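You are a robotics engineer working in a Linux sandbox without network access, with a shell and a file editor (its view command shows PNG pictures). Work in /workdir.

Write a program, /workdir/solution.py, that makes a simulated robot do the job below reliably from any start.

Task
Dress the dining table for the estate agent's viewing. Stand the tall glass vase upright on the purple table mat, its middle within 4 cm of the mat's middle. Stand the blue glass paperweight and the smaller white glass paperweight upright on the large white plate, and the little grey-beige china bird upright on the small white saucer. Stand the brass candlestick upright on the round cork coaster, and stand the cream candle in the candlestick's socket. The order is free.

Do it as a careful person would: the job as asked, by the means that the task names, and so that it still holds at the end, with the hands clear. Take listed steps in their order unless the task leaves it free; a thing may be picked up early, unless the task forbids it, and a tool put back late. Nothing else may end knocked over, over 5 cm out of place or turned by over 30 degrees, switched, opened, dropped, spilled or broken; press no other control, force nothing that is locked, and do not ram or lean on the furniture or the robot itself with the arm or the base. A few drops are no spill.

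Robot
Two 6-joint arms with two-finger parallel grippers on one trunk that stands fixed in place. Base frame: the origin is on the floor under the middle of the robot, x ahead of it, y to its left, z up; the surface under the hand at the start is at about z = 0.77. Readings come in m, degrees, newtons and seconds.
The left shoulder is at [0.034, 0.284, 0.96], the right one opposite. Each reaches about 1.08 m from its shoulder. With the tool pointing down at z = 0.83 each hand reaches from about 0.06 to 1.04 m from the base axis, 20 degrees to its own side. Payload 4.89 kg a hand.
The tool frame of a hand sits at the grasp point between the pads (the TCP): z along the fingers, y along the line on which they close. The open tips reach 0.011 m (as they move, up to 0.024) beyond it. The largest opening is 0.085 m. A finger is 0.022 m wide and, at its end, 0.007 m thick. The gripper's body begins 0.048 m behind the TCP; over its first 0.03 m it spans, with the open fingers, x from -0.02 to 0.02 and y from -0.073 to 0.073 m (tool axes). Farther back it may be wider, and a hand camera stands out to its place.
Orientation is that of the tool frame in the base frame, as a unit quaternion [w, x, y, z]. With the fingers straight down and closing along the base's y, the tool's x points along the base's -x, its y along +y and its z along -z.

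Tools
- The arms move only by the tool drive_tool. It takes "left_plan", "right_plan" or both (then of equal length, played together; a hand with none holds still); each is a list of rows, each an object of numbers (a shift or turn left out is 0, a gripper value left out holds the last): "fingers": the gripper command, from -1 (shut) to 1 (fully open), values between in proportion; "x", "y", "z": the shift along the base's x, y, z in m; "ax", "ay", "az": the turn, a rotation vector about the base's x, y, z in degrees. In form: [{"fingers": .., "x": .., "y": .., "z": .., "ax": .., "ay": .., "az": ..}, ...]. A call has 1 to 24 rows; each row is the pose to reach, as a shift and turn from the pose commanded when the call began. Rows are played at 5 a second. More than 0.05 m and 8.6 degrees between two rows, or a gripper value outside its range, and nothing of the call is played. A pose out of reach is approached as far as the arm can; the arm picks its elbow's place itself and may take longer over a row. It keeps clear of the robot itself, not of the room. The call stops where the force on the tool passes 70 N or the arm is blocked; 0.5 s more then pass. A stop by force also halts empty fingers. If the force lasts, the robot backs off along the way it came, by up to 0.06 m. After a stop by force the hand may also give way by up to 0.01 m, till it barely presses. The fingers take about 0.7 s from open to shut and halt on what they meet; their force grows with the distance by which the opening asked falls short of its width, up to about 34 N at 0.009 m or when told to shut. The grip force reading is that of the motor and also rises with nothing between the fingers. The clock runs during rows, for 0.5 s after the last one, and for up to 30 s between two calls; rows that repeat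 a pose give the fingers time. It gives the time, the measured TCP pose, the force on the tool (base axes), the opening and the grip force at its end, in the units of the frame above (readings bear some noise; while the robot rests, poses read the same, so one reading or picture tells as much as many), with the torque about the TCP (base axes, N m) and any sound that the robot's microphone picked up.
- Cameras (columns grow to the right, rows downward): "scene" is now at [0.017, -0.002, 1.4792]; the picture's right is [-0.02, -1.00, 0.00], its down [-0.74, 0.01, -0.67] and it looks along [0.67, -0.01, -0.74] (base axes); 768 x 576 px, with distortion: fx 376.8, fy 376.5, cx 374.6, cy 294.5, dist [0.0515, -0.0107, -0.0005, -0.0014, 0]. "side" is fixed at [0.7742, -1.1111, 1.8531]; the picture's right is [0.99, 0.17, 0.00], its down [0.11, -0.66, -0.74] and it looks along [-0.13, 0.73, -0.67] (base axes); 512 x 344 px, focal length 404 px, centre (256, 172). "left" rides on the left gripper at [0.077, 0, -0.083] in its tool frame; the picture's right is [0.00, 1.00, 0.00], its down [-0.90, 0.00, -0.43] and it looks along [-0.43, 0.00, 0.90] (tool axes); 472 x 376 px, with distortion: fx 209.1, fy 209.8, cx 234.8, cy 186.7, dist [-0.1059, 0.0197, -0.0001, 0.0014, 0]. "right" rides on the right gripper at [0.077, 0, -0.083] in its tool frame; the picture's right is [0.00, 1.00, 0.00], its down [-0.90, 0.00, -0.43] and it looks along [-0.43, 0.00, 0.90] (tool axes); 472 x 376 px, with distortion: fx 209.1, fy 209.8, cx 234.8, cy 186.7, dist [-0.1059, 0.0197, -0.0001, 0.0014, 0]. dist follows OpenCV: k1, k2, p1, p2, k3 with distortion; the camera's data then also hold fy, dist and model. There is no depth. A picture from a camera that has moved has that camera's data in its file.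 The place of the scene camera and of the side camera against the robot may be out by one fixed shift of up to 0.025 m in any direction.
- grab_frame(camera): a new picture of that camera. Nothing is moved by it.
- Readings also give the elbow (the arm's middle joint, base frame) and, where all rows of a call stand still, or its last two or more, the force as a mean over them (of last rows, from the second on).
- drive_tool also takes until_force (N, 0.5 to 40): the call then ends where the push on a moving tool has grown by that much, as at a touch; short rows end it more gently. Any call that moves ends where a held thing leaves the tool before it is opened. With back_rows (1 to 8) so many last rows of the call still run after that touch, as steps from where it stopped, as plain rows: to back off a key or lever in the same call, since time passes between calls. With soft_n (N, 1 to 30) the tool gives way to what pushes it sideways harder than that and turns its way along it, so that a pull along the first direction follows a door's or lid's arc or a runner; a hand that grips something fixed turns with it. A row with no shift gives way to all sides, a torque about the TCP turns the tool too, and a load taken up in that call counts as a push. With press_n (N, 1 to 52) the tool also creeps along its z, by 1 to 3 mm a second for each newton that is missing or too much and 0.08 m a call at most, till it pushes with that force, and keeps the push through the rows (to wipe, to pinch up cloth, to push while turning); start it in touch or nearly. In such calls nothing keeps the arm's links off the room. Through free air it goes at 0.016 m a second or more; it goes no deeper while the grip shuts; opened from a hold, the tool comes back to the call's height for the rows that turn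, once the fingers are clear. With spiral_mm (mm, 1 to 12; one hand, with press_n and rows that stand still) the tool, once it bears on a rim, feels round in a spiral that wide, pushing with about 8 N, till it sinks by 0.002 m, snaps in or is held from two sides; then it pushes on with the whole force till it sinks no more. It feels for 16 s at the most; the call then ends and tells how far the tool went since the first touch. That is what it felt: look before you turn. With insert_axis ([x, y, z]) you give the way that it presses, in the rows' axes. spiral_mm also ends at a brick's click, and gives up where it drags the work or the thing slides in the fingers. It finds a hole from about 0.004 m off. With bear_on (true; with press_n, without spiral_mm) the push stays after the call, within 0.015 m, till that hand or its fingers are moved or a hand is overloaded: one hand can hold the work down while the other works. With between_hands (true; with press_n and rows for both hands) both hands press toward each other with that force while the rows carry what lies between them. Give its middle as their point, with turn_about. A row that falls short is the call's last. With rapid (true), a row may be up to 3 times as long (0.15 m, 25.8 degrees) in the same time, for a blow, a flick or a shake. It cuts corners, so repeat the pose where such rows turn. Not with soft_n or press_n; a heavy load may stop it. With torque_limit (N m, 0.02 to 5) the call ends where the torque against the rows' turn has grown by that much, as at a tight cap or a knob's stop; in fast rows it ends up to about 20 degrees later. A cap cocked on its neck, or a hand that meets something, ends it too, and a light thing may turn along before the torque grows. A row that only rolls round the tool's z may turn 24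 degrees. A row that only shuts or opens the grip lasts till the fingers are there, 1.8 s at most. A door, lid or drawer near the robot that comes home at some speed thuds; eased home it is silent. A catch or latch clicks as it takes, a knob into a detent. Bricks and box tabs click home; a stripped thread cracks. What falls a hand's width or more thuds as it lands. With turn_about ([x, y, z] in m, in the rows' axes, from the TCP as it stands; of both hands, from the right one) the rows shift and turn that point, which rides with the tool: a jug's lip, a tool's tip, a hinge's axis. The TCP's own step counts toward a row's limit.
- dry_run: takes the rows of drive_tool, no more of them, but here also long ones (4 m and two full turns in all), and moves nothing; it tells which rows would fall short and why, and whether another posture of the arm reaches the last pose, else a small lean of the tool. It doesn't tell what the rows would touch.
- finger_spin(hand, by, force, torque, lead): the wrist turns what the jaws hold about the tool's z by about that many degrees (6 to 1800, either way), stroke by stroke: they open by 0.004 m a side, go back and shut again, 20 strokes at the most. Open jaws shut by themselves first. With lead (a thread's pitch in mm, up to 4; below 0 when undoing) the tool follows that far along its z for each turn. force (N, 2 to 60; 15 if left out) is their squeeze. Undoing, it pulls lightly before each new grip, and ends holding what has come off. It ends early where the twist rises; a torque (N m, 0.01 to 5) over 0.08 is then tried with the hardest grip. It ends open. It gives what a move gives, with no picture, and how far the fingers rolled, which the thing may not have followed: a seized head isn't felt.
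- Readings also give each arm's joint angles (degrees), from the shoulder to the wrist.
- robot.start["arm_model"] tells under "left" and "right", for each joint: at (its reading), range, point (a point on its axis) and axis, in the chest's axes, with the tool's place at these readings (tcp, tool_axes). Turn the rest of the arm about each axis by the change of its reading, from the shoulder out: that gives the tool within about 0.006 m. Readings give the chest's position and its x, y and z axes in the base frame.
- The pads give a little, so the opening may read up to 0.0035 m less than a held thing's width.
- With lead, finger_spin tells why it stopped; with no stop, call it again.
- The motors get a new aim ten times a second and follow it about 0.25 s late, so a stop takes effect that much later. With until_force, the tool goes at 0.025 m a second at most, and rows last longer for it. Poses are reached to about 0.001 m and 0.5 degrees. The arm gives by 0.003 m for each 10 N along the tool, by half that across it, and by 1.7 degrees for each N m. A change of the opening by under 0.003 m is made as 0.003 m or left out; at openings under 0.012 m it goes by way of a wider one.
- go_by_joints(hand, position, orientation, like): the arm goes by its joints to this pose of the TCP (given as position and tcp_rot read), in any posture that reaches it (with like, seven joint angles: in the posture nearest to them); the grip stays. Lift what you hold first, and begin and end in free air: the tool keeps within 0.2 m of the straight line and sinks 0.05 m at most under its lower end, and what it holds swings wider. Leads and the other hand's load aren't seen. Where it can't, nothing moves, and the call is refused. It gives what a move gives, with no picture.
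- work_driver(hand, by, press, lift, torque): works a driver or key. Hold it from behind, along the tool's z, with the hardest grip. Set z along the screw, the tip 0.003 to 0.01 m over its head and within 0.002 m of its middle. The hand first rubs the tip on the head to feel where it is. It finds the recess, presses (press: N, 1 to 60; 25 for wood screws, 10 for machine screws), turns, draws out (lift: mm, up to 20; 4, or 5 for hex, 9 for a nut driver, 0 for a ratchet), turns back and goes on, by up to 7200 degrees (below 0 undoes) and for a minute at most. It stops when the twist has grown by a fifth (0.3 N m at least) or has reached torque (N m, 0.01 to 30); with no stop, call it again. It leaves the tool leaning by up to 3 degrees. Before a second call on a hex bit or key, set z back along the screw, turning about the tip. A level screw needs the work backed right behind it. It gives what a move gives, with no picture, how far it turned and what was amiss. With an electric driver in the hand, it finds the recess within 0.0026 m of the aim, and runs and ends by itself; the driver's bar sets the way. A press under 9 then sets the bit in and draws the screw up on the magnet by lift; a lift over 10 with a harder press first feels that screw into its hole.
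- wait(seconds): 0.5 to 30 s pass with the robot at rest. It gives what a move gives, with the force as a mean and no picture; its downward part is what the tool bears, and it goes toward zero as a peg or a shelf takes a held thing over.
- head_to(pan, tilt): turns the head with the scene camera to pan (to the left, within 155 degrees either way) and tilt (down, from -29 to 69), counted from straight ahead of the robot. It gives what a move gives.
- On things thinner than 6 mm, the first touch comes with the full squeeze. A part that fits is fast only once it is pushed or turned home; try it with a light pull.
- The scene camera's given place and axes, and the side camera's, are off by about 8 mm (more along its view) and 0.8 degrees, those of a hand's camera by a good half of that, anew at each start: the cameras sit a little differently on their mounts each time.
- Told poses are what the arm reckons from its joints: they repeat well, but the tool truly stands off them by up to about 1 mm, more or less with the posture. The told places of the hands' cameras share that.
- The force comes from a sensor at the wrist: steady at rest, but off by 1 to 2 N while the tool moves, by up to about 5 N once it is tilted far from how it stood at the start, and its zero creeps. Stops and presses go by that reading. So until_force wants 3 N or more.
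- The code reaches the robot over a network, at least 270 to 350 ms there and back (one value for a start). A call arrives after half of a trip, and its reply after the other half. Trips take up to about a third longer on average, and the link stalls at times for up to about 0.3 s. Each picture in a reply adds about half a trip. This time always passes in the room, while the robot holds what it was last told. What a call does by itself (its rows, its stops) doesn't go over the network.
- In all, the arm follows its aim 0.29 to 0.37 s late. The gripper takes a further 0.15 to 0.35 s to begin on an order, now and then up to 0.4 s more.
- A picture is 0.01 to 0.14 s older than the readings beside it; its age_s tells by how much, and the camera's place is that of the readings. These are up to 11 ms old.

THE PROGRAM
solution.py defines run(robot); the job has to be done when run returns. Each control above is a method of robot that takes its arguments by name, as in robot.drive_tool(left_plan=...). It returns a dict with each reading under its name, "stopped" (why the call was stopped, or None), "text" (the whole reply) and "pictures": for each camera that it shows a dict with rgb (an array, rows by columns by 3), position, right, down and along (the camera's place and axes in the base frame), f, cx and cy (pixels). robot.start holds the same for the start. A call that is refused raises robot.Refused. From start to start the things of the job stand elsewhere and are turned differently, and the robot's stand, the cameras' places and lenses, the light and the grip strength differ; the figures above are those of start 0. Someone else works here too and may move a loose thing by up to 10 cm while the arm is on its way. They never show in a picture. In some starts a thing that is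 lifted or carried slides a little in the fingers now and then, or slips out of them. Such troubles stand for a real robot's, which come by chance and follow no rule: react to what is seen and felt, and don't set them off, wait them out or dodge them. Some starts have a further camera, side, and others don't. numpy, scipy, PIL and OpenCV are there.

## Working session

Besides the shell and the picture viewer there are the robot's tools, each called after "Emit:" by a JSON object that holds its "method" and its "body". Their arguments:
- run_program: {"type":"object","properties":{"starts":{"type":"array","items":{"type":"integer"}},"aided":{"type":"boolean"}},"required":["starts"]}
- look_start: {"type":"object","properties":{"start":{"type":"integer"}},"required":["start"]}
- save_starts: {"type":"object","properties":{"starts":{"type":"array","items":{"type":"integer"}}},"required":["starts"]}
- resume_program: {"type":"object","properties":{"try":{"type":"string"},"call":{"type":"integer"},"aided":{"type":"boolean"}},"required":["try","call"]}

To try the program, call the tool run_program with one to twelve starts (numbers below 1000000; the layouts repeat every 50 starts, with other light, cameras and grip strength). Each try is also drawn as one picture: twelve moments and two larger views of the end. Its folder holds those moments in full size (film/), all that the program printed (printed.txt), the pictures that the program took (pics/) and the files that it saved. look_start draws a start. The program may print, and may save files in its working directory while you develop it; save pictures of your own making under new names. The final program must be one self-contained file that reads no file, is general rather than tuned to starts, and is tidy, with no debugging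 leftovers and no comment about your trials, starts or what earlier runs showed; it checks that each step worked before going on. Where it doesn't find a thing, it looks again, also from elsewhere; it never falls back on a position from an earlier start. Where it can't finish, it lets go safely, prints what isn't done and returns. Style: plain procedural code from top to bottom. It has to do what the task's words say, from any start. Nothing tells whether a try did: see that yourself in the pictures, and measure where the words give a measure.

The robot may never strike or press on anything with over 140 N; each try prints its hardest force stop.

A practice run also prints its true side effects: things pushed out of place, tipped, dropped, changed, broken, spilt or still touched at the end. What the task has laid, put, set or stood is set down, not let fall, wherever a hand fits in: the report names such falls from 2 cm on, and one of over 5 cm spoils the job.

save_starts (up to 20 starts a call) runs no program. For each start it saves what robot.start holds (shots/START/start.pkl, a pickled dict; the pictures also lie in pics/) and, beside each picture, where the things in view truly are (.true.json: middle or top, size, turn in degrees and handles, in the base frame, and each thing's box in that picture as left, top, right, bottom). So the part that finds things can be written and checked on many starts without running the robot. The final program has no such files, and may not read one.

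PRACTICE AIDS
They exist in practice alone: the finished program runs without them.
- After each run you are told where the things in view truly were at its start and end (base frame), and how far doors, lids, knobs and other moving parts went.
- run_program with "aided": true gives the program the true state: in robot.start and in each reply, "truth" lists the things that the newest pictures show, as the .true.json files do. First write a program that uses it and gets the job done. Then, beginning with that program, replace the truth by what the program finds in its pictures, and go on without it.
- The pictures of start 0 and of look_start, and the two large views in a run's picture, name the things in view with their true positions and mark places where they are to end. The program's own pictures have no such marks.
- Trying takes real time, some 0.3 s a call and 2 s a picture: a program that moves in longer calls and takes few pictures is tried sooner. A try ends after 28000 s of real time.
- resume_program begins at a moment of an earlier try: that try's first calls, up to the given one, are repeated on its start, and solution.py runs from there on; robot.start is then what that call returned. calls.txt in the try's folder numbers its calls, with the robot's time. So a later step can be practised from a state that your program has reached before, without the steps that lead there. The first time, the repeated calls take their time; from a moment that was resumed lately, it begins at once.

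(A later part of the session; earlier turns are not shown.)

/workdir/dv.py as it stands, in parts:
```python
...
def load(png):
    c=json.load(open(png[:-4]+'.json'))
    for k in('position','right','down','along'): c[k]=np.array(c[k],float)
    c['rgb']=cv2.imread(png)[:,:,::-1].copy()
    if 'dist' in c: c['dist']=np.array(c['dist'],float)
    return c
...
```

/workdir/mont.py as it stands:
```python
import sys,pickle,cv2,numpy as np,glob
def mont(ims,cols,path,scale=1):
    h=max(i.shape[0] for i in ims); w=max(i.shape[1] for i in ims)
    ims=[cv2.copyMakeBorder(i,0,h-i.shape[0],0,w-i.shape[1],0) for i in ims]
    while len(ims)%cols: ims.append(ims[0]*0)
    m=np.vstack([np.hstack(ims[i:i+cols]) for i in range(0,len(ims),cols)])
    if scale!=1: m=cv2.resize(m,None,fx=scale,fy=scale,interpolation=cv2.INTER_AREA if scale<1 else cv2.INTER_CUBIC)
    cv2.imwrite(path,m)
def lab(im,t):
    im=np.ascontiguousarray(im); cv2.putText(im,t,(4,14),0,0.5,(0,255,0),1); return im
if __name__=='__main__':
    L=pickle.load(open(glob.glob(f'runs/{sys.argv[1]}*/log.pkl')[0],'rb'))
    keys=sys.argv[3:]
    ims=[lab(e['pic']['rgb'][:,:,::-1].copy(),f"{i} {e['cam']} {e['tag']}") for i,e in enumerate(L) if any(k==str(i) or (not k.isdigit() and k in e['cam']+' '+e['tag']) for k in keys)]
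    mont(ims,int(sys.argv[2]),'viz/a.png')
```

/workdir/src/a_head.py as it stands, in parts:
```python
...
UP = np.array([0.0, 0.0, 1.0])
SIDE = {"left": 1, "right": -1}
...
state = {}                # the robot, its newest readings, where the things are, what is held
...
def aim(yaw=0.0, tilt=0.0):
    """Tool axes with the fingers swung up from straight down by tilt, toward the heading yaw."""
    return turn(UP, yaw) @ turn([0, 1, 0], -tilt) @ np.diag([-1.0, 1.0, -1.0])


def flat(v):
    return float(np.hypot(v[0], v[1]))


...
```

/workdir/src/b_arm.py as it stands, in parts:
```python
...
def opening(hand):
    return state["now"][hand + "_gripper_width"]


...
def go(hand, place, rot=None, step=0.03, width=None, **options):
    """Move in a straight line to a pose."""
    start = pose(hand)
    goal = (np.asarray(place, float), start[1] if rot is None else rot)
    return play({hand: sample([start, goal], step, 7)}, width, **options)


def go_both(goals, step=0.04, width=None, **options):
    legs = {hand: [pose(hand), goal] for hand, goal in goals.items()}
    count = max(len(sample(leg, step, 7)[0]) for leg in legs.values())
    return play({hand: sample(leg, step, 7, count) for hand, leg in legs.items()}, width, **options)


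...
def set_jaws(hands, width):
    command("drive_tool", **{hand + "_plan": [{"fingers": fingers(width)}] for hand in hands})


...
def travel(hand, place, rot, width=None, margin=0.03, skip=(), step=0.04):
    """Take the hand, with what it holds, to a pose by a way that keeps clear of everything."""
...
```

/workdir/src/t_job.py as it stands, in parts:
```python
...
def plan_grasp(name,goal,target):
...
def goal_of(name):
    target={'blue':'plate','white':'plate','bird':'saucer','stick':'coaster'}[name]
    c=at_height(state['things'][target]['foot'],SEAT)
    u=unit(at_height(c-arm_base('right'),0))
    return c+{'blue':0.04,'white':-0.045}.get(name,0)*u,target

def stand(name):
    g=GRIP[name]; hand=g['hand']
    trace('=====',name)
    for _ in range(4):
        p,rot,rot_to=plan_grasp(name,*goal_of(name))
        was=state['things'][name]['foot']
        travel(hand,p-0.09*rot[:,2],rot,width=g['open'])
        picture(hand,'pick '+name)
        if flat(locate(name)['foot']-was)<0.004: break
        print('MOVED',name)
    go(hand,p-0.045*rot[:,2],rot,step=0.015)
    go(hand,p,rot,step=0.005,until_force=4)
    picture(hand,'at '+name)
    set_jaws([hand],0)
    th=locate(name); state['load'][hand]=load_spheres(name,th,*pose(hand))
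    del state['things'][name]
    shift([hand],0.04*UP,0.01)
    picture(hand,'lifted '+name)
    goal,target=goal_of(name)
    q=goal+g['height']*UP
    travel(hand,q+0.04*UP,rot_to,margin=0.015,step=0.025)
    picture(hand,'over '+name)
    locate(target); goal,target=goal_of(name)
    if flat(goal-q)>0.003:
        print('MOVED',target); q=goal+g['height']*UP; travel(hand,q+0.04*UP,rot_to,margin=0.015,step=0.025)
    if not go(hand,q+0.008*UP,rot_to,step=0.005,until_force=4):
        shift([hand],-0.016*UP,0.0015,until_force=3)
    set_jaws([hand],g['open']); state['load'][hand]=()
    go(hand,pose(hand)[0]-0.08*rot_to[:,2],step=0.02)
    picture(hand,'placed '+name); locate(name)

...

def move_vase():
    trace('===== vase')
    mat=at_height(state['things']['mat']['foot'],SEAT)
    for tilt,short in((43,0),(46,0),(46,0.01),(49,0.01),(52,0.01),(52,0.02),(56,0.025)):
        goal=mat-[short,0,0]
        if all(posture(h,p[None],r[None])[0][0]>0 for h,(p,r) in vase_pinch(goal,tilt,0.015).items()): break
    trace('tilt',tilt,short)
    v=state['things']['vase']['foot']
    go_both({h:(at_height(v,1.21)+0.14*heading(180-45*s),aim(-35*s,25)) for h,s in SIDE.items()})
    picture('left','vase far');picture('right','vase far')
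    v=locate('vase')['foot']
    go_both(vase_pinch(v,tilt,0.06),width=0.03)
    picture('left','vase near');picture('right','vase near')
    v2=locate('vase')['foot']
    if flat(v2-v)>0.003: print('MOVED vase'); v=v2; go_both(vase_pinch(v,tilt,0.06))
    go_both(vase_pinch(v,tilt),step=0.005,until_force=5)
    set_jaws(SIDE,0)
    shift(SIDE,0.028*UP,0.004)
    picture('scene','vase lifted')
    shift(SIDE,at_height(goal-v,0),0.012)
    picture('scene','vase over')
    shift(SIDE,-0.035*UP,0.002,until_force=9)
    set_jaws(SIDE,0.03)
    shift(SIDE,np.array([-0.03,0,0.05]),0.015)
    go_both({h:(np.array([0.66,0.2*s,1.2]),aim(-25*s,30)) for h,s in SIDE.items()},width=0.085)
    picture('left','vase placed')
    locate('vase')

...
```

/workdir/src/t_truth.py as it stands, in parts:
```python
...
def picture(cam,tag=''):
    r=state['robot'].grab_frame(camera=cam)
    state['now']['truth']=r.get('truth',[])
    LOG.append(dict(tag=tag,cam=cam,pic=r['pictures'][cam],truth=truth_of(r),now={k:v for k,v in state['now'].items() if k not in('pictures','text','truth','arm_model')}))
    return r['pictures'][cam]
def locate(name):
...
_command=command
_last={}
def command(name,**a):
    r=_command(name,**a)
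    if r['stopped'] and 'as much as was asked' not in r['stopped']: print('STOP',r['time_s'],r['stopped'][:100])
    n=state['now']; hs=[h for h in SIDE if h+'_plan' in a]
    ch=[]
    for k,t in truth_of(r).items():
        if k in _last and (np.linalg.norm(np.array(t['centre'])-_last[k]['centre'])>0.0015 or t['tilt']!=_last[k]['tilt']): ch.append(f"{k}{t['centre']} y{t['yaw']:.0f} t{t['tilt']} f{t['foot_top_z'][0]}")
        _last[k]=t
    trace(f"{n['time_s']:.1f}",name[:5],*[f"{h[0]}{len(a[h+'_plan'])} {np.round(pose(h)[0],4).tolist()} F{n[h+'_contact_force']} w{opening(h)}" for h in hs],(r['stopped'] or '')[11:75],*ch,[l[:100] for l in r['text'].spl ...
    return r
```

View /workdir/viz/a.png

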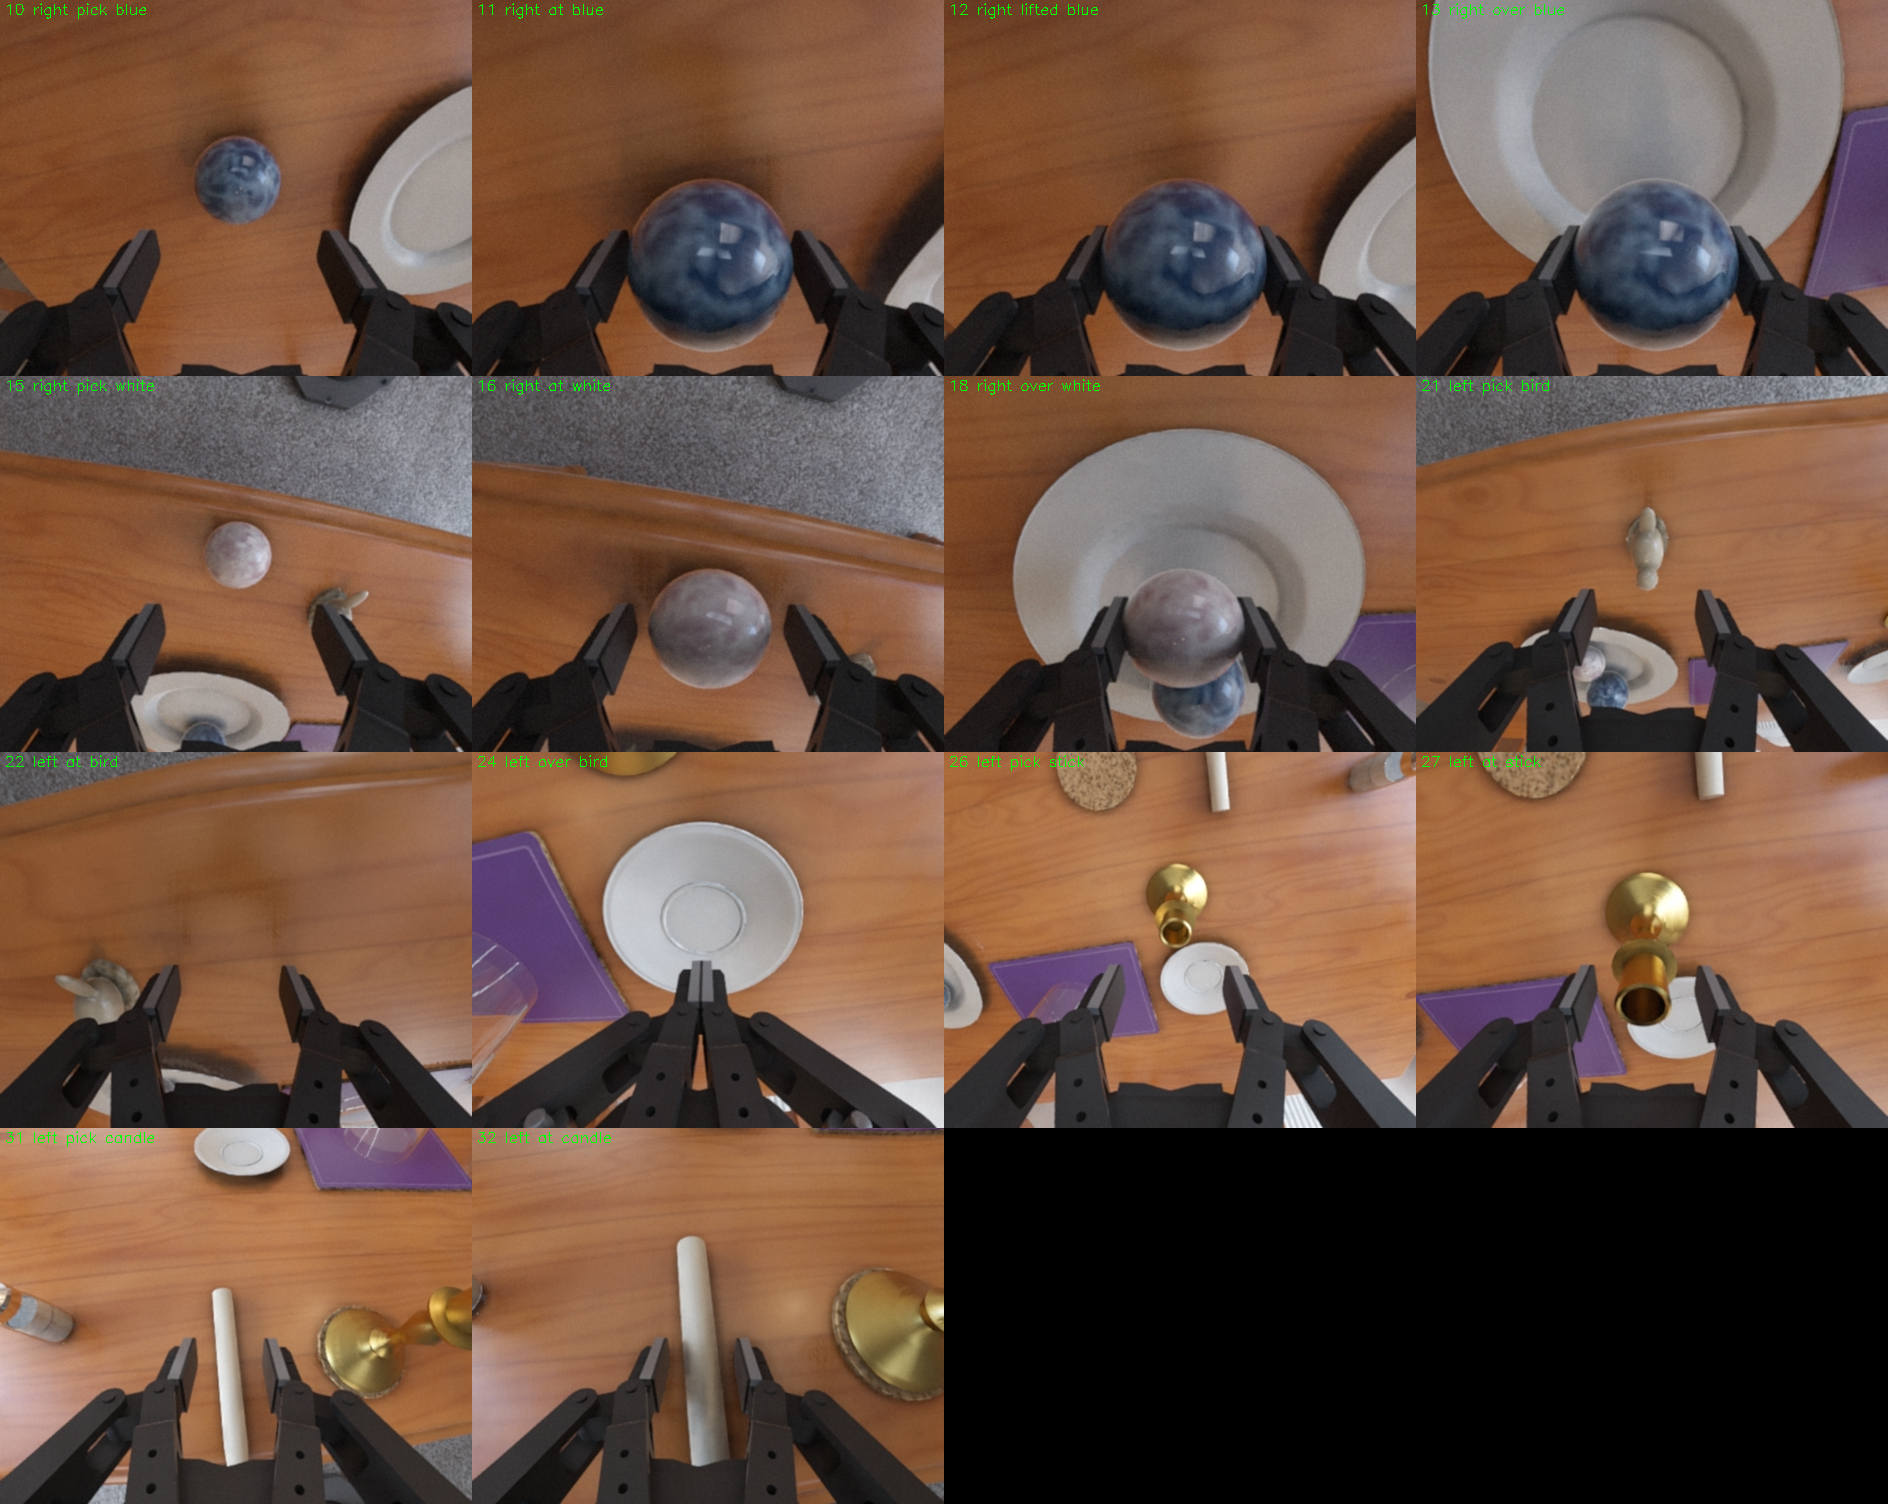

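```bash
cd /workdir; cat > v1.py <<'E'
import pickle,glob,cv2,numpy as np,sys
from mont import mont,lab
ims=[]
for d in sorted(glob.glob('runs/011*')):
    L=pickle.load(open(d+'/log.pkl','rb'))
    for e in L:
        if e['tag'] in('survey',):
            im=e['pic']['rgb'][:,:,::-1]
            ims.append(lab(im[60:460].copy(),d[-6:]+e['tag']))
mont(ims,2,'viz/a.png',1.2)
E
python3 v1.py
```

```text
(no output)
```

View /workdir/viz/a.png

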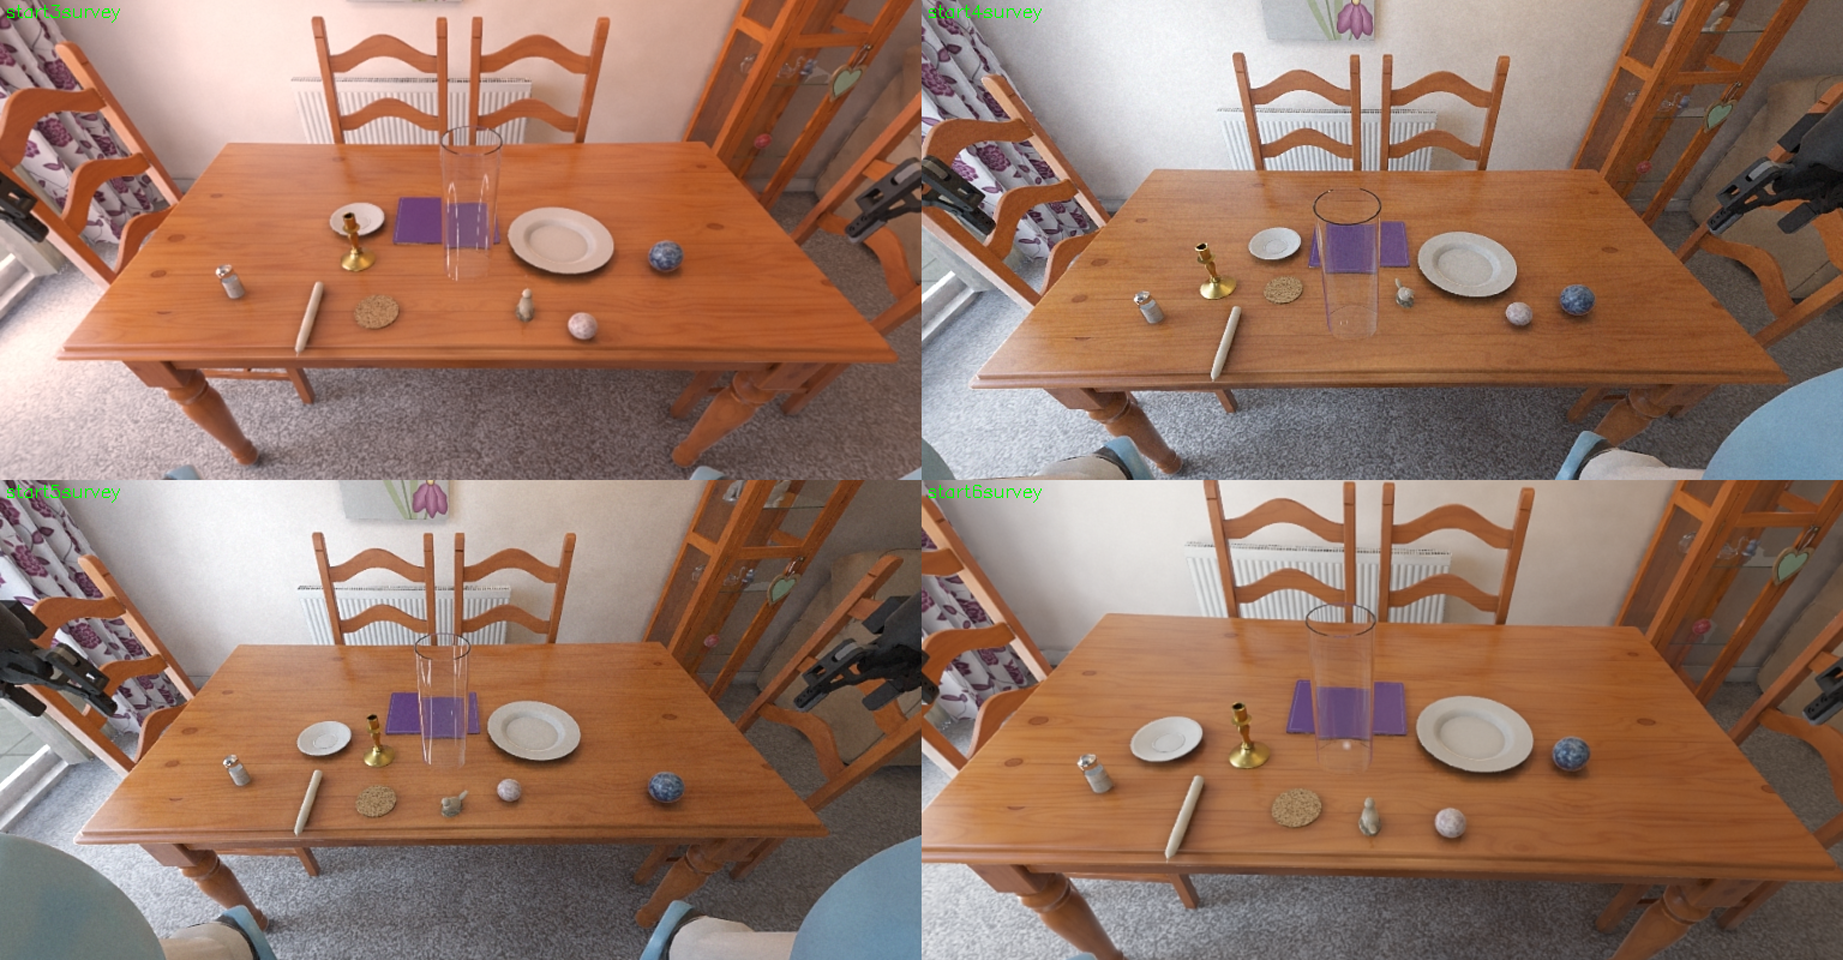

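```bash
cd /workdir; df -h /workdir | tail -1; du -sh runs/011_start3; python3 - <<'E'
s=open('src/t_job.py').read()
old=s[s.index("    for _ in range(4):\n        p,rot,rot_to"):s.index("    set_jaws([hand],0)\n    th=locate")]
new='''    for _ in range(4):
        p,rot,rot_to=plan_grasp(name,*goal_of(name))
        was=state['things'][name]['foot']
        travel(hand,p-0.09*rot[:,2],rot,width=g['open'])
        picture(hand,'pick '+name)
        if flat(locate(name)['foot']-was)>0.004: print('MOVED far',name); continue
        go(hand,p-0.045*rot[:,2],rot,step=0.015)
        picture(hand,'near '+name)
        if flat(locate(name)['foot']-was)>0.004: print('MOVED near',name); go(hand,p-0.09*rot[:,2]); continue
        go(hand,p,rot,step=0.005,until_force=4)
        picture(hand,'at '+name)
        if flat(locate(name)['foot']-was)>0.004: print('MOVED at',name); go(hand,p-0.09*rot[:,2]); continue
        break
'''
s=s.replace(old,new)
s=s.replace("    if not go(hand,q+0.008*UP,rot_to,step=0.005,until_force=4):","    if opening(hand)<0.005: print('LOST',name)\n    if not go(hand,q+0.008*UP,rot_to,step=0.005,until_force=4):")
s=s.replace("        move_vase()\n","""        go_both({h:(np.array([0.66,0.36*s,1.15]),aim(0,25)) for h,s in SIDE.items()})
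        picture('left','overview');picture('right','overview')
        move_vase()
""")
open('src/t_job.py','w').write(s)
s=open('src/t_truth.py').read()
s=s.replace("        _last[k]=t\n","""        if k in _last and np.linalg.norm(np.array(t['centre'])-_last[k]['centre'])>0.008 and min(state['now'][h+'_gripper_force'] for h in SIDE)<3 and max(state['now'][h+'_gripper_force'] for h in SIDE)<3 and _fresh.get(k)==_count[0]-1: print('JUMP',n['time_s'],k,_last[k]['centre'],t['centre'],t['tilt'])
        _last[k]=t; _fresh[k]=_count[0]
    _count[0]+=1
""").replace("_last={}","_last={}; _fresh={}; _count=[0]")
open('src/t_truth.py','w').write(s)
E
cat src/a_head.py src/b_arm.py src/t_truth.py src/t_job.py > solution.py; python3 -c "import solution"
```

```text
/dev/vda        252G  2.0G   80G   3% /
43M	runs/011_start3
```

Emit:
{"method": "run_program", "body": {"starts": [7,8,9,10,11,12,13,14,15,16,17,18], "aided": true}}

```text
start 7: the program ran to its end; ended at 207 s after 117 calls; force stops 0; side effects: none; picture: runs/012_start7/film.png
truly, at the start (base frame, m): tall glass vase middle [0.75, 0.01, 0.939], turned -90.0 degrees; table mat middle [0.94, 0.01, 0.773], turned -90.0 degrees; glass paperweight middle [0.555, -0.296, 0.805], turned 154.0 degrees; dinner plate middle [0.842, -0.335, 0.782], turned -5.0 degrees; glass paperweight middle [0.761, -0.102, 0.793], turned 79.0 degrees; china bird middle [0.641, -0.095, 0.796], turned -93.0 degrees; saucer middle [0.92, 0.26, 0.78], turned -90.0 degrees; brass candlestick middle [0.8, 0.4, 0.84], turned 1.0 degrees; coaster middle [0.565, 0.074, 0.773], turned -79.0 degrees; dinner candle middle [0.573, 0.31, 0.78], turned -90.0 degrees; left candlestick's socket top [0.8, 0.4, 0.882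], turned 1.0 degrees; salt shaker middle [0.65, 0.5, 0.814], turned -90.0 degrees
truly, at the end (base frame, m): tall glass vase middle [0.939, 0.009, 0.945], turned -87.0 degrees; table mat middle [0.94, 0.01, 0.773], turned -90.0 degrees; glass paperweight middle [0.883, -0.33, 0.812], turned 154.0 degrees; dinner plate middle [0.842, -0.335, 0.782], turned -5.0 degrees; glass paperweight middle [0.797, -0.34, 0.799], turned 78.0 degrees; china bird middle [0.921, 0.265, 0.802], turned -93.0 degrees; saucer middle [0.92, 0.26, 0.78], turned -90.0 degrees; brass candlestick middle [0.565, 0.075, 0.845], turned 2.0 degrees; coaster middle [0.565, 0.074, 0.773], turned -79.0 degrees; dinner candle middle [0.566, 0.075, 0.989], turned 45.0 degrees; left candlestick's socket top [0.565, 0.075, 0.887], turned 2.0 degrees; salt shaker middle [0.65, 0.5, 0.814], turned -90.0 degrees
DEPTH 0.0012
STOP 196.8 stopped in row 4 (left hand): it sank and bears again, or is held from two sides; the commanded pose
SPIRAL 0.0238
real 333 robot 206.3

start 8: the program ran to its end; ended at 61 s after 36 calls; force stops 0; side effects: paperweight tipped; paperweight is still touched; picture: runs/012_start8/film.png
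truly, at the start (base frame, m): tall glass vase middle [0.651, -0.026, 0.939], turned -93.0 degrees; table mat middle [0.89, 0.01, 0.773], turned -90.0 degrees; glass paperweight middle [0.505, -0.435, 0.805], turned -98.0 degrees; dinner plate middle [0.777, -0.335, 0.782], turned -88.0 degrees; glass paperweight middle [0.736, -0.144, 0.793], turned 179.0 degrees; china bird middle [0.527, -0.061, 0.796], turned -119.0 degrees; saucer middle [0.87, 0.26, 0.78], turned -90.0 degrees; brass candlestick middle [0.716, 0.267, 0.84], turned -109.0 degrees; coaster middle [0.513, 0.174, 0.773], turned -153.0 degrees; dinner candle middle [0.523, 0.31, 0.78], turned -90.0 degrees; left candlestick's socket top [0.716, 0.267, 0.882], turned -109.0 degrees
truly, at the end (base frame, m): tall glass vase middle [0.902, 0.014, 0.945], turned -92.0 degrees; table mat middle [0.89, 0.01, 0.773], turned -90.0 degrees; glass paperweight middle [0.577, -0.393, 0.807], turned -81.0 degrees; dinner plate middle [0.777, -0.335, 0.782], turned -88.0 degrees; glass paperweight middle [0.736, -0.144, 0.793], turned 179.0 degrees; china bird middle [0.527, -0.061, 0.796], turned -119.0 degrees; saucer middle [0.87, 0.26, 0.78], turned -90.0 degrees; brass candlestick middle [0.716, 0.267, 0.84], turned -109.0 degrees; coaster middle [0.513, 0.174, 0.773], turned -153.0 degrees; dinner candle middle [0.523, 0.31, 0.78], turned -90.0 degrees; left candlestick's socket top [0.716, 0.267, 0.882], turned -109.0 degrees; salt shaker middle [0.6, 0.5, 0.814], turned -90.0 degrees
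JUMP 34.8 vase [0.894, 0.014, 0.947] [0.902, 0.014, 0.945] 0
STOP 57.5 stopped in row 4 (right hand): the held thing left the tool; the commanded pose is now the measured 
STOP 60.5 stopped in row 6 (right hand): the held thing left the tool; the commanded pose is now the measured 
TROUBLE the right hand was held up: stopped in row 6 (right hand): the held thing left the tool; the commanded pose is now the measured one

start 9: the program ran to its end; ended at 212 s after 117 calls; force stops 0; side effects: none; picture: runs/012_start9/film.png
truly, at the start (base frame, m): tall glass vase middle [0.75, 0.01, 0.939], turned -90.0 degrees; table mat middle [0.94, 0.01, 0.773], turned -90.0 degrees; glass paperweight middle [0.614, -0.538, 0.805], turned 156.0 degrees; dinner plate middle [0.833, -0.439, 0.782], turned 176.0 degrees; glass paperweight middle [0.537, -0.204, 0.793], turned 85.0 degrees; china bird middle [0.722, -0.145, 0.796], turned -178.0 degrees; saucer middle [0.915, 0.295, 0.78], turned 2.0 degrees; brass candlestick middle [0.756, 0.257, 0.84], turned 120.0 degrees; coaster middle [0.604, 0.026, 0.773], turned 29.0 degrees; dinner candle middle [0.573, 0.31, 0.78], turned -90.0 degrees; left candlestick's socket top [0.756, 0.257, 0.882], turned 120.0 degrees
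truly, at the end (base frame, m): tall glass vase middle [0.942, 0.01, 0.945], turned -90.0 degrees; table mat middle [0.94, 0.01, 0.773], turned -90.0 degrees; glass paperweight middle [0.873, -0.44, 0.812], turned 156.0 degrees; dinner plate middle [0.833, -0.439, 0.782], turned 176.0 degrees; glass paperweight middle [0.789, -0.438, 0.799], turned 86.0 degrees; china bird middle [0.919, 0.296, 0.802], turned -178.0 degrees; saucer middle [0.915, 0.295, 0.78], turned 2.0 degrees; brass candlestick middle [0.604, 0.026, 0.845], turned 110.0 degrees; coaster middle [0.604, 0.026, 0.773], turned 29.0 degrees; dinner candle middle [0.604, 0.026, 0.989], turned 46.0 degrees; left candlestick's socket top [0.604, 0.026, 0.887], turned 110.0 degrees; salt shaker middle [0.65, 0.5, 0.814], turned -90.0 degrees
DEPTH -0.0002
STOP 200.6 stopped in row 4 (left hand): it sank and bears again, or is held from two sides; the commanded pose
SPIRAL 0.0225
real 361 robot 211.0

start 10: the program ran to its end; ended at 205 s after 118 calls; force stops 0; side effects: none; picture: runs/012_start10/film.png
truly, at the start (base frame, m): tall glass vase middle [0.75, -0.04, 0.939], turned -90.0 degrees; table mat middle [0.94, -0.04, 0.773], turned -90.0 degrees; glass paperweight middle [0.619, -0.621, 0.805], turned 113.0 degrees; dinner plate middle [0.83, -0.34, 0.782], turned -90.0 degrees; glass paperweight middle [0.583, -0.403, 0.793], turned 47.0 degrees; china bird middle [0.6, -0.159, 0.796], turned 33.0 degrees; saucer middle [0.904, 0.224, 0.78], turned -109.0 degrees; brass candlestick middle [0.705, 0.118, 0.84], turned 115.0 degrees; coaster middle [0.573, 0.168, 0.773], turned -99.0 degrees; dinner candle middle [0.573, 0.26, 0.78], turned -90.0 degrees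; left candlestick's socket top [0.705, 0.118, 0.882], turned 115.0 degrees; salt shaker middle [0.65, 0.45, 0.814], turned -90.0 degrees
truly, at the end (base frame, m): tall glass vase middle [0.939, -0.039, 0.945], turned -93.0 degrees; table mat middle [0.94, -0.04, 0.773], turned -90.0 degrees; glass paperweight middle [0.871, -0.337, 0.812], turned 123.0 degrees; dinner plate middle [0.83, -0.34, 0.782], turned -90.0 degrees; glass paperweight middle [0.786, -0.345, 0.799], turned 47.0 degrees; china bird middle [0.9, 0.224, 0.802], turned 13.0 degrees; saucer middle [0.904, 0.224, 0.78], turned -109.0 degrees; brass candlestick middle [0.573, 0.167, 0.845], turned 115.0 degrees; coaster middle [0.573, 0.168, 0.773], turned -99.0 degrees; dinner candle middle [0.573, 0.165, 0.99], turned 49.0 degrees; left candlestick's socket top [0.573, 0.167, 0.887], turned 115.0 degrees; salt shaker middle [0.65, 0.45, 0.814], turned -90.0 degrees
DEPTH 0.0007
STOP 195.3 stopped in row 4 (left hand): it sank and bears again, or is held from two sides; the commanded pose
SPIRAL 0.0228
real 343 robot 204.2

start 11: the program ran to its end; ended at 57 s after 36 calls; force stops 0; side effects: paperweight is still touched; picture: runs/012_start11/film.png
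truly, at the start (base frame, m): tall glass vase middle [0.698, -0.069, 0.939], turned 0.0 degrees; table mat middle [0.89, 0.01, 0.773], turned -90.0 degrees; glass paperweight middle [0.485, -0.22, 0.805], turned 179.0 degrees; dinner plate middle [0.78, -0.29, 0.782], turned -90.0 degrees; glass paperweight middle [0.596, -0.249, 0.793], turned -14.0 degrees; china bird middle [0.56, -0.07, 0.796], turned -95.0 degrees; saucer middle [0.87, 0.26, 0.78], turned -90.0 degrees; brass candlestick middle [0.709, 0.301, 0.84], turned -145.0 degrees; coaster middle [0.54, 0.088, 0.773], turned 158.0 degrees; dinner candle middle [0.523, 0.31, 0.78], turned -90.0 degrees; left candlestick's socket top [0.709, 0.301, 0.882], turned -145.0 degrees
truly, at the end (base frame, m): tall glass vase middle [0.894, 0.012, 0.945], turned 0.0 degrees; table mat middle [0.89, 0.01, 0.773], turned -90.0 degrees; glass paperweight middle [0.519, -0.292, 0.805], turned 172.0 degrees; dinner plate middle [0.78, -0.29, 0.782], turned -90.0 degrees; glass paperweight middle [0.596, -0.249, 0.793], turned -14.0 degrees; china bird middle [0.56, -0.07, 0.796], turned -95.0 degrees; saucer middle [0.87, 0.26, 0.78], turned -90.0 degrees; brass candlestick middle [0.709, 0.301, 0.84], turned -145.0 degrees; coaster middle [0.54, 0.088, 0.773], turned 158.0 degrees; dinner candle middle [0.523, 0.31, 0.78], turned -90.0 degrees; left candlestick's socket top [0.709, 0.301, 0.882], turned -145.0 degrees; salt shaker middle [0.6, 0.5, 0.814], turned -90.0 degrees
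STOP 57.3 stopped in row 6 (right hand): the held thing left the tool; the commanded pose is now the measured 
TROUBLE the right hand was held up: stopped in row 6 (right hand): the held thing left the tool; the commanded pose is now the measured one

start 12: the program ran to its end; ended at 206 s after 113 calls; force stops 0; side effects: dinner candle is still touched; picture: runs/012_start12/film.png
truly, at the start (base frame, m): tall glass vase middle [0.75, 0.01, 0.939], turned -90.0 degrees; table mat middle [0.94, 0.01, 0.773], turned -90.0 degrees; glass paperweight middle [0.616, -0.218, 0.805], turned -12.0 degrees; dinner plate middle [0.815, -0.461, 0.782], turned 86.0 degrees; glass paperweight middle [0.564, -0.433, 0.793], turned 120.0 degrees; china bird middle [0.622, -0.039, 0.796], turned -74.0 degrees; saucer middle [0.92, 0.26, 0.78], turned -90.0 degrees; brass candlestick middle [0.749, 0.306, 0.84], turned -152.0 degrees; coaster middle [0.603, 0.114, 0.773], turned 175.0 degrees; dinner candle middle [0.573, 0.31, 0.78], turned -90.0 degrees; left candlestick's socket top [0.749, 0.306, 0.882], turned -152.0 degrees
truly, at the end (base frame, m): tall glass vase middle [0.943, 0.01, 0.945], turned -90.0 degrees; table mat middle [0.94, 0.01, 0.773], turned -90.0 degrees; glass paperweight middle [0.855, -0.464, 0.812], turned -12.0 degrees; dinner plate middle [0.815, -0.461, 0.782], turned 86.0 degrees; glass paperweight middle [0.771, -0.459, 0.799], turned 119.0 degrees; china bird middle [0.918, 0.264, 0.802], turned -73.0 degrees; saucer middle [0.92, 0.26, 0.78], turned -90.0 degrees; brass candlestick middle [0.602, 0.115, 0.845], turned -153.0 degrees; coaster middle [0.602, 0.115, 0.773], turned 174.0 degrees; dinner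 candle middle [0.601, 0.115, 1.012], turned 45.0 degrees; left candlestick's socket top [0.602, 0.115, 0.887], turned -153.0 degrees; salt shaker middle [0.65, 0.5, 0.814], turned -90.0 degrees
JUMP 129.9 stick [0.749, 0.306, 0.84] [0.778, 0.251, 0.84] 0
MOVED far stick
DEPTH -0.0004
SPIRAL -0.0001
real 355 robot 205.2

start 13: the program ran to its end; ended at 213 s after 116 calls; force stops 0; side effects: none; picture: runs/012_start13/film.png
truly, at the start (base frame, m): tall glass vase middle [0.773, 0.045, 0.939], turned 34.0 degrees; table mat middle [0.99, 0.06, 0.773], turned -90.0 degrees; glass paperweight middle [0.624, -0.515, 0.805], turned -74.0 degrees; dinner plate middle [0.88, -0.24, 0.782], turned -90.0 degrees; glass paperweight middle [0.615, -0.191, 0.793], turned -131.0 degrees; china bird middle [0.584, 0.012, 0.796], turned 91.0 degrees; saucer middle [0.876, 0.457, 0.78], turned -167.0 degrees; brass candlestick middle [0.82, 0.228, 0.84], turned 93.0 degrees; coaster middle [0.668, 0.275, 0.773], turned -10.0 degrees; dinner candle middle [0.623, 0.36, 0.78], turned -90.0 degrees; left candlestick's socket top [0.82, 0.228, 0.882], turned 93.0 degrees; salt shaker middle [0.7, 0.55, 0.814], turned -90.0 degrees
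truly, at the end (base frame, m): tall glass vase middle [0.99, 0.057, 0.945], turned 30.0 degrees; table mat middle [0.99, 0.06, 0.773], turned -90.0 degrees; glass paperweight middle [0.919, -0.232, 0.812], turned -73.0 degrees; dinner plate middle [0.88, -0.24, 0.782], turned -90.0 degrees; glass paperweight middle [0.835, -0.25, 0.799], turned -131.0 degrees; china bird middle [0.876, 0.453, 0.802], turned 91.0 degrees; saucer middle [0.876, 0.457, 0.78], turned -167.0 degrees; brass candlestick middle [0.669, 0.275, 0.845], turned 93.0 degrees; coaster middle [0.668, 0.275, 0.773], turned -10.0 degrees; dinner candle middle [0.67, 0.275, 0.99], turned 46.0 degrees; left candlestick's socket top [0.669, 0.275, 0.887], turned 93.0 degrees
DEPTH 0.0208
real 337 robot 212.7

start 14: the program ran to its end; ended at 208 s after 116 calls; force stops 0; side effects: none; picture: runs/012_start14/film.png
truly, at the start (base frame, m): tall glass vase middle [0.64, -0.081, 0.939], turned 77.0 degrees; table mat middle [0.89, 0.01, 0.773], turned -90.0 degrees; glass paperweight middle [0.503, -0.554, 0.805], turned -60.0 degrees; dinner plate middle [0.758, -0.32, 0.782], turned -177.0 degrees; glass paperweight middle [0.5, -0.357, 0.793], turned 86.0 degrees; china bird middle [0.496, -0.177, 0.796], turned 142.0 degrees; saucer middle [0.831, 0.36, 0.78], turned 74.0 degrees; brass candlestick middle [0.693, 0.165, 0.84], turned 64.0 degrees; coaster middle [0.548, 0.214, 0.773], turned -140.0 degrees; dinner candle middle [0.523, 0.31, 0.78], turned -90.0 degrees; left candlestick's socket top [0.693, 0.165, 0.882], turned 64.0 degrees
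truly, at the end (base frame, m): tall glass vase middle [0.901, -0.027, 0.945], turned 72.0 degrees; table mat middle [0.89, 0.01, 0.773], turned -90.0 degrees; glass paperweight middle [0.798, -0.314, 0.812], turned -50.0 degrees; dinner plate middle [0.758, -0.32, 0.782], turned -177.0 degrees; glass paperweight middle [0.713, -0.326, 0.799], turned 86.0 degrees; china bird middle [0.836, 0.359, 0.802], turned 162.0 degrees; saucer middle [0.831, 0.36, 0.78], turned 74.0 degrees; brass candlestick middle [0.548, 0.213, 0.845], turned 64.0 degrees; coaster middle [0.548, 0.214, 0.773], turned -140.0 degrees; dinner candle middle [0.549, 0.213, 0.99], turned 46.0 degrees; left candlestick's socket top [0.548, 0.213, 0.887], turned 64.0 degrees; salt shaker middle [0.6, 0.5, 0.814], turned -90.0 degrees
JUMP 38.4 vase [0.9, -0.013, 0.949] [0.899, -0.027, 0.946] 1
DEPTH 0.0212
real 365 robot 207.0

start 15: the program ran to its end; ended at 209 s after 112 calls; force stops 0; side effects: dinner candle is still touched; picture: runs/012_start15/film.png
truly, at the start (base frame, m): tall glass vase middle [0.718, 0.031, 0.939], turned 96.0 degrees; table mat middle [0.94, 0.06, 0.773], turned -90.0 degrees; glass paperweight middle [0.629, -0.475, 0.805], turned 3.0 degrees; dinner plate middle [0.83, -0.24, 0.782], turned -90.0 degrees; glass paperweight middle [0.629, -0.168, 0.793], turned 105.0 degrees; china bird middle [0.541, -0.122, 0.796], turned 101.0 degrees; saucer middle [0.865, 0.392, 0.78], turned -173.0 degrees; brass candlestick middle [0.674, 0.227, 0.84], turned -39.0 degrees; coaster middle [0.553, 0.035, 0.773], turned -50.0 degrees; dinner candle middle [0.573, 0.36, 0.78], turned -90.0 degrees; left candlestick's socket top [0.674, 0.227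, 0.882], turned -39.0 degrees
truly, at the end (base frame, m): tall glass vase middle [0.95, 0.058, 0.945], turned 97.0 degrees; table mat middle [0.94, 0.06, 0.773], turned -90.0 degrees; glass paperweight middle [0.868, -0.231, 0.812], turned 3.0 degrees; dinner plate middle [0.83, -0.24, 0.782], turned -90.0 degrees; glass paperweight middle [0.787, -0.249, 0.799], turned 106.0 degrees; china bird middle [0.868, 0.39, 0.802], turned 150.0 degrees; saucer middle [0.865, 0.392, 0.78], turned -173.0 degrees; brass candlestick middle [0.548, 0.036, 0.847], turned -40.0 degrees; coaster middle [0.552, 0.035, 0.773], turned -50.0 degrees; dinner candle middle [0.549, 0.033, 1.012], turned 47.0 degrees; left candlestick's socket top [0.547, 0.036, 0.889], turned -40.0 degrees
DEPTH 0.0004
SPIRAL 0.0007
real 372 robot 207.5

start 16: the program ran to its end; ended at 223 s after 121 calls; force stops 0; side effects: none; picture: runs/012_start16/film.png
truly, at the start (base frame, m): tall glass vase middle [0.78, -0.079, 0.939], turned -76.0 degrees; table mat middle [0.99, -0.04, 0.773], turned -90.0 degrees; glass paperweight middle [0.644, -0.495, 0.805], turned -22.0 degrees; dinner plate middle [0.88, -0.34, 0.782], turned -90.0 degrees; glass paperweight middle [0.599, -0.284, 0.793], turned 132.0 degrees; china bird middle [0.594, -0.053, 0.796], turned 25.0 degrees; saucer middle [0.97, 0.21, 0.78], turned -90.0 degrees; brass candlestick middle [0.792, 0.345, 0.84], turned -79.0 degrees; coaster middle [0.772, 0.088, 0.773], turned 62.0 degrees; dinner candle middle [0.623, 0.26, 0.78], turned -90.0 degrees; left candlestick's socket top [0.792, 0.345, 0.882], turned -79.0 degrees
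truly, at the end (base frame, m): tall glass vase middle [0.99, -0.037, 0.945], turned -73.0 degrees; table mat middle [0.99, -0.04, 0.773], turned -90.0 degrees; glass paperweight middle [0.92, -0.337, 0.812], turned -22.0 degrees; dinner plate middle [0.88, -0.34, 0.782], turned -90.0 degrees; glass paperweight middle [0.835, -0.344, 0.799], turned 132.0 degrees; china bird middle [0.967, 0.21, 0.802], turned 1.0 degrees; saucer middle [0.97, 0.21, 0.78], turned -90.0 degrees; brass candlestick middle [0.771, 0.089, 0.845], turned -77.0 degrees; coaster middle [0.772, 0.088, 0.773], turned 63.0 degrees; dinner candle middle [0.769, 0.09, 0.988], turned 50.0 degrees; left candlestick's socket top [0.771, 0.089, 0.887], turned -77.0 degrees
JUMP 109.0 bird [0.594, -0.053, 0.796] [0.608, -0.055, 0.796] 0
MOVED far bird
JUMP 111.1 bird [0.608, -0.055, 0.796] [0.69, -0.063, 0.796] 0
MOVED far bird
DEPTH 0.001
SPIRAL 0.0252
real 379 robot 222.2

start 17: the program ran to its end; ended at 206 s after 118 calls; force stops 0; side effects: none; picture: runs/012_start17/film.png
truly, at the start (base frame, m): tall glass vase middle [0.747, -0.004, 0.939], turned 4.0 degrees; table mat middle [0.94, 0.01, 0.773], turned -90.0 degrees; glass paperweight middle [0.552, -0.3, 0.805], turned -122.0 degrees; dinner plate middle [0.834, -0.32, 0.782], turned 98.0 degrees; glass paperweight middle [0.543, -0.169, 0.793], turned -19.0 degrees; china bird middle [0.632, -0.068, 0.796], turned -107.0 degrees; saucer middle [0.895, 0.34, 0.78], turned 5.0 degrees; brass candlestick middle [0.754, 0.141, 0.84], turned -9.0 degrees; coaster middle [0.595, 0.128, 0.773], turned -64.0 degrees; dinner candle middle [0.573, 0.31, 0.78], turned -90.0 degrees; left candlestick's socket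 top [0.754, 0.141, 0.882], turned -9.0 degrees; salt shaker middle [0.65, 0.5, 0.814], turned -90.0 degrees
truly, at the end (base frame, m): tall glass vase middle [0.943, 0.011, 0.945], turned 0.0 degrees; table mat middle [0.94, 0.01, 0.773], turned -90.0 degrees; glass paperweight middle [0.875, -0.312, 0.812], turned -118.0 degrees; dinner plate middle [0.834, -0.32, 0.782], turned 98.0 degrees; glass paperweight middle [0.79, -0.325, 0.799], turned -19.0 degrees; china bird middle [0.906, 0.343, 0.802], turned -161.0 degrees; saucer middle [0.895, 0.34, 0.78], turned 5.0 degrees; brass candlestick middle [0.597, 0.128, 0.845], turned -9.0 degrees; coaster middle [0.596, 0.128, 0.773], turned -64.0 degrees; dinner candle middle [0.595, 0.13, 0.99], turned 46.0 degrees; left candlestick's socket top [0.597, 0.128, 0.887], turned -9.0 degrees; salt shaker middle [0.65, 0.5, 0.814], turned -90.0 degrees
DEPTH -0.0013
STOP 196.5 stopped in row 4 (left hand): it sank and bears again, or is held from two sides; the commanded pose
SPIRAL 0.0214
real 335 robot 205.5

start 18: the program ran to its end; ended at 208 s after 116 calls; force stops 0; side effects: none; picture: runs/012_start18/film.png
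truly, at the start (base frame, m): tall glass vase middle [0.775, -0.048, 0.939], turned 149.0 degrees; table mat middle [0.99, 0.01, 0.773], turned -90.0 degrees; glass paperweight middle [0.663, -0.519, 0.805], turned 164.0 degrees; dinner plate middle [0.878, -0.456, 0.782], turned -175.0 degrees; glass paperweight middle [0.628, -0.177, 0.793], turned -79.0 degrees; china bird middle [0.601, 0.03, 0.796], turned 164.0 degrees; saucer middle [0.95, 0.41, 0.78], turned 13.0 degrees; brass candlestick middle [0.769, 0.208, 0.84], turned 29.0 degrees; coaster middle [0.621, 0.204, 0.773], turned -12.0 degrees; dinner candle middle [0.623, 0.31, 0.78], turned -90.0 degrees; left candlestick's socket top [0.769, 0.208, 0.882], turned 29.0 degrees
truly, at the end (base frame, m): tall glass vase middle [1.0, 0.012, 0.945], turned 152.0 degrees; table mat middle [0.99, 0.01, 0.773], turned -90.0 degrees; glass paperweight middle [0.919, -0.458, 0.812], turned 164.0 degrees; dinner plate middle [0.878, -0.456, 0.782], turned -175.0 degrees; glass paperweight middle [0.833, -0.455, 0.799], turned -79.0 degrees; china bird middle [0.957, 0.411, 0.802], turned -177.0 degrees; saucer middle [0.95, 0.41, 0.78], turned 13.0 degrees; brass candlestick middle [0.621, 0.204, 0.845], turned 29.0 degrees; coaster middle [0.621, 0.204, 0.773], turned -12.0 degrees; dinner candle middle [0.623, 0.202, 0.99], turned 46.0 degrees; left candlestick's socket top [0.621, 0.204, 0.887], turned 29.0 degrees
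DEPTH 0.0206
real 368 robot 207.1
```

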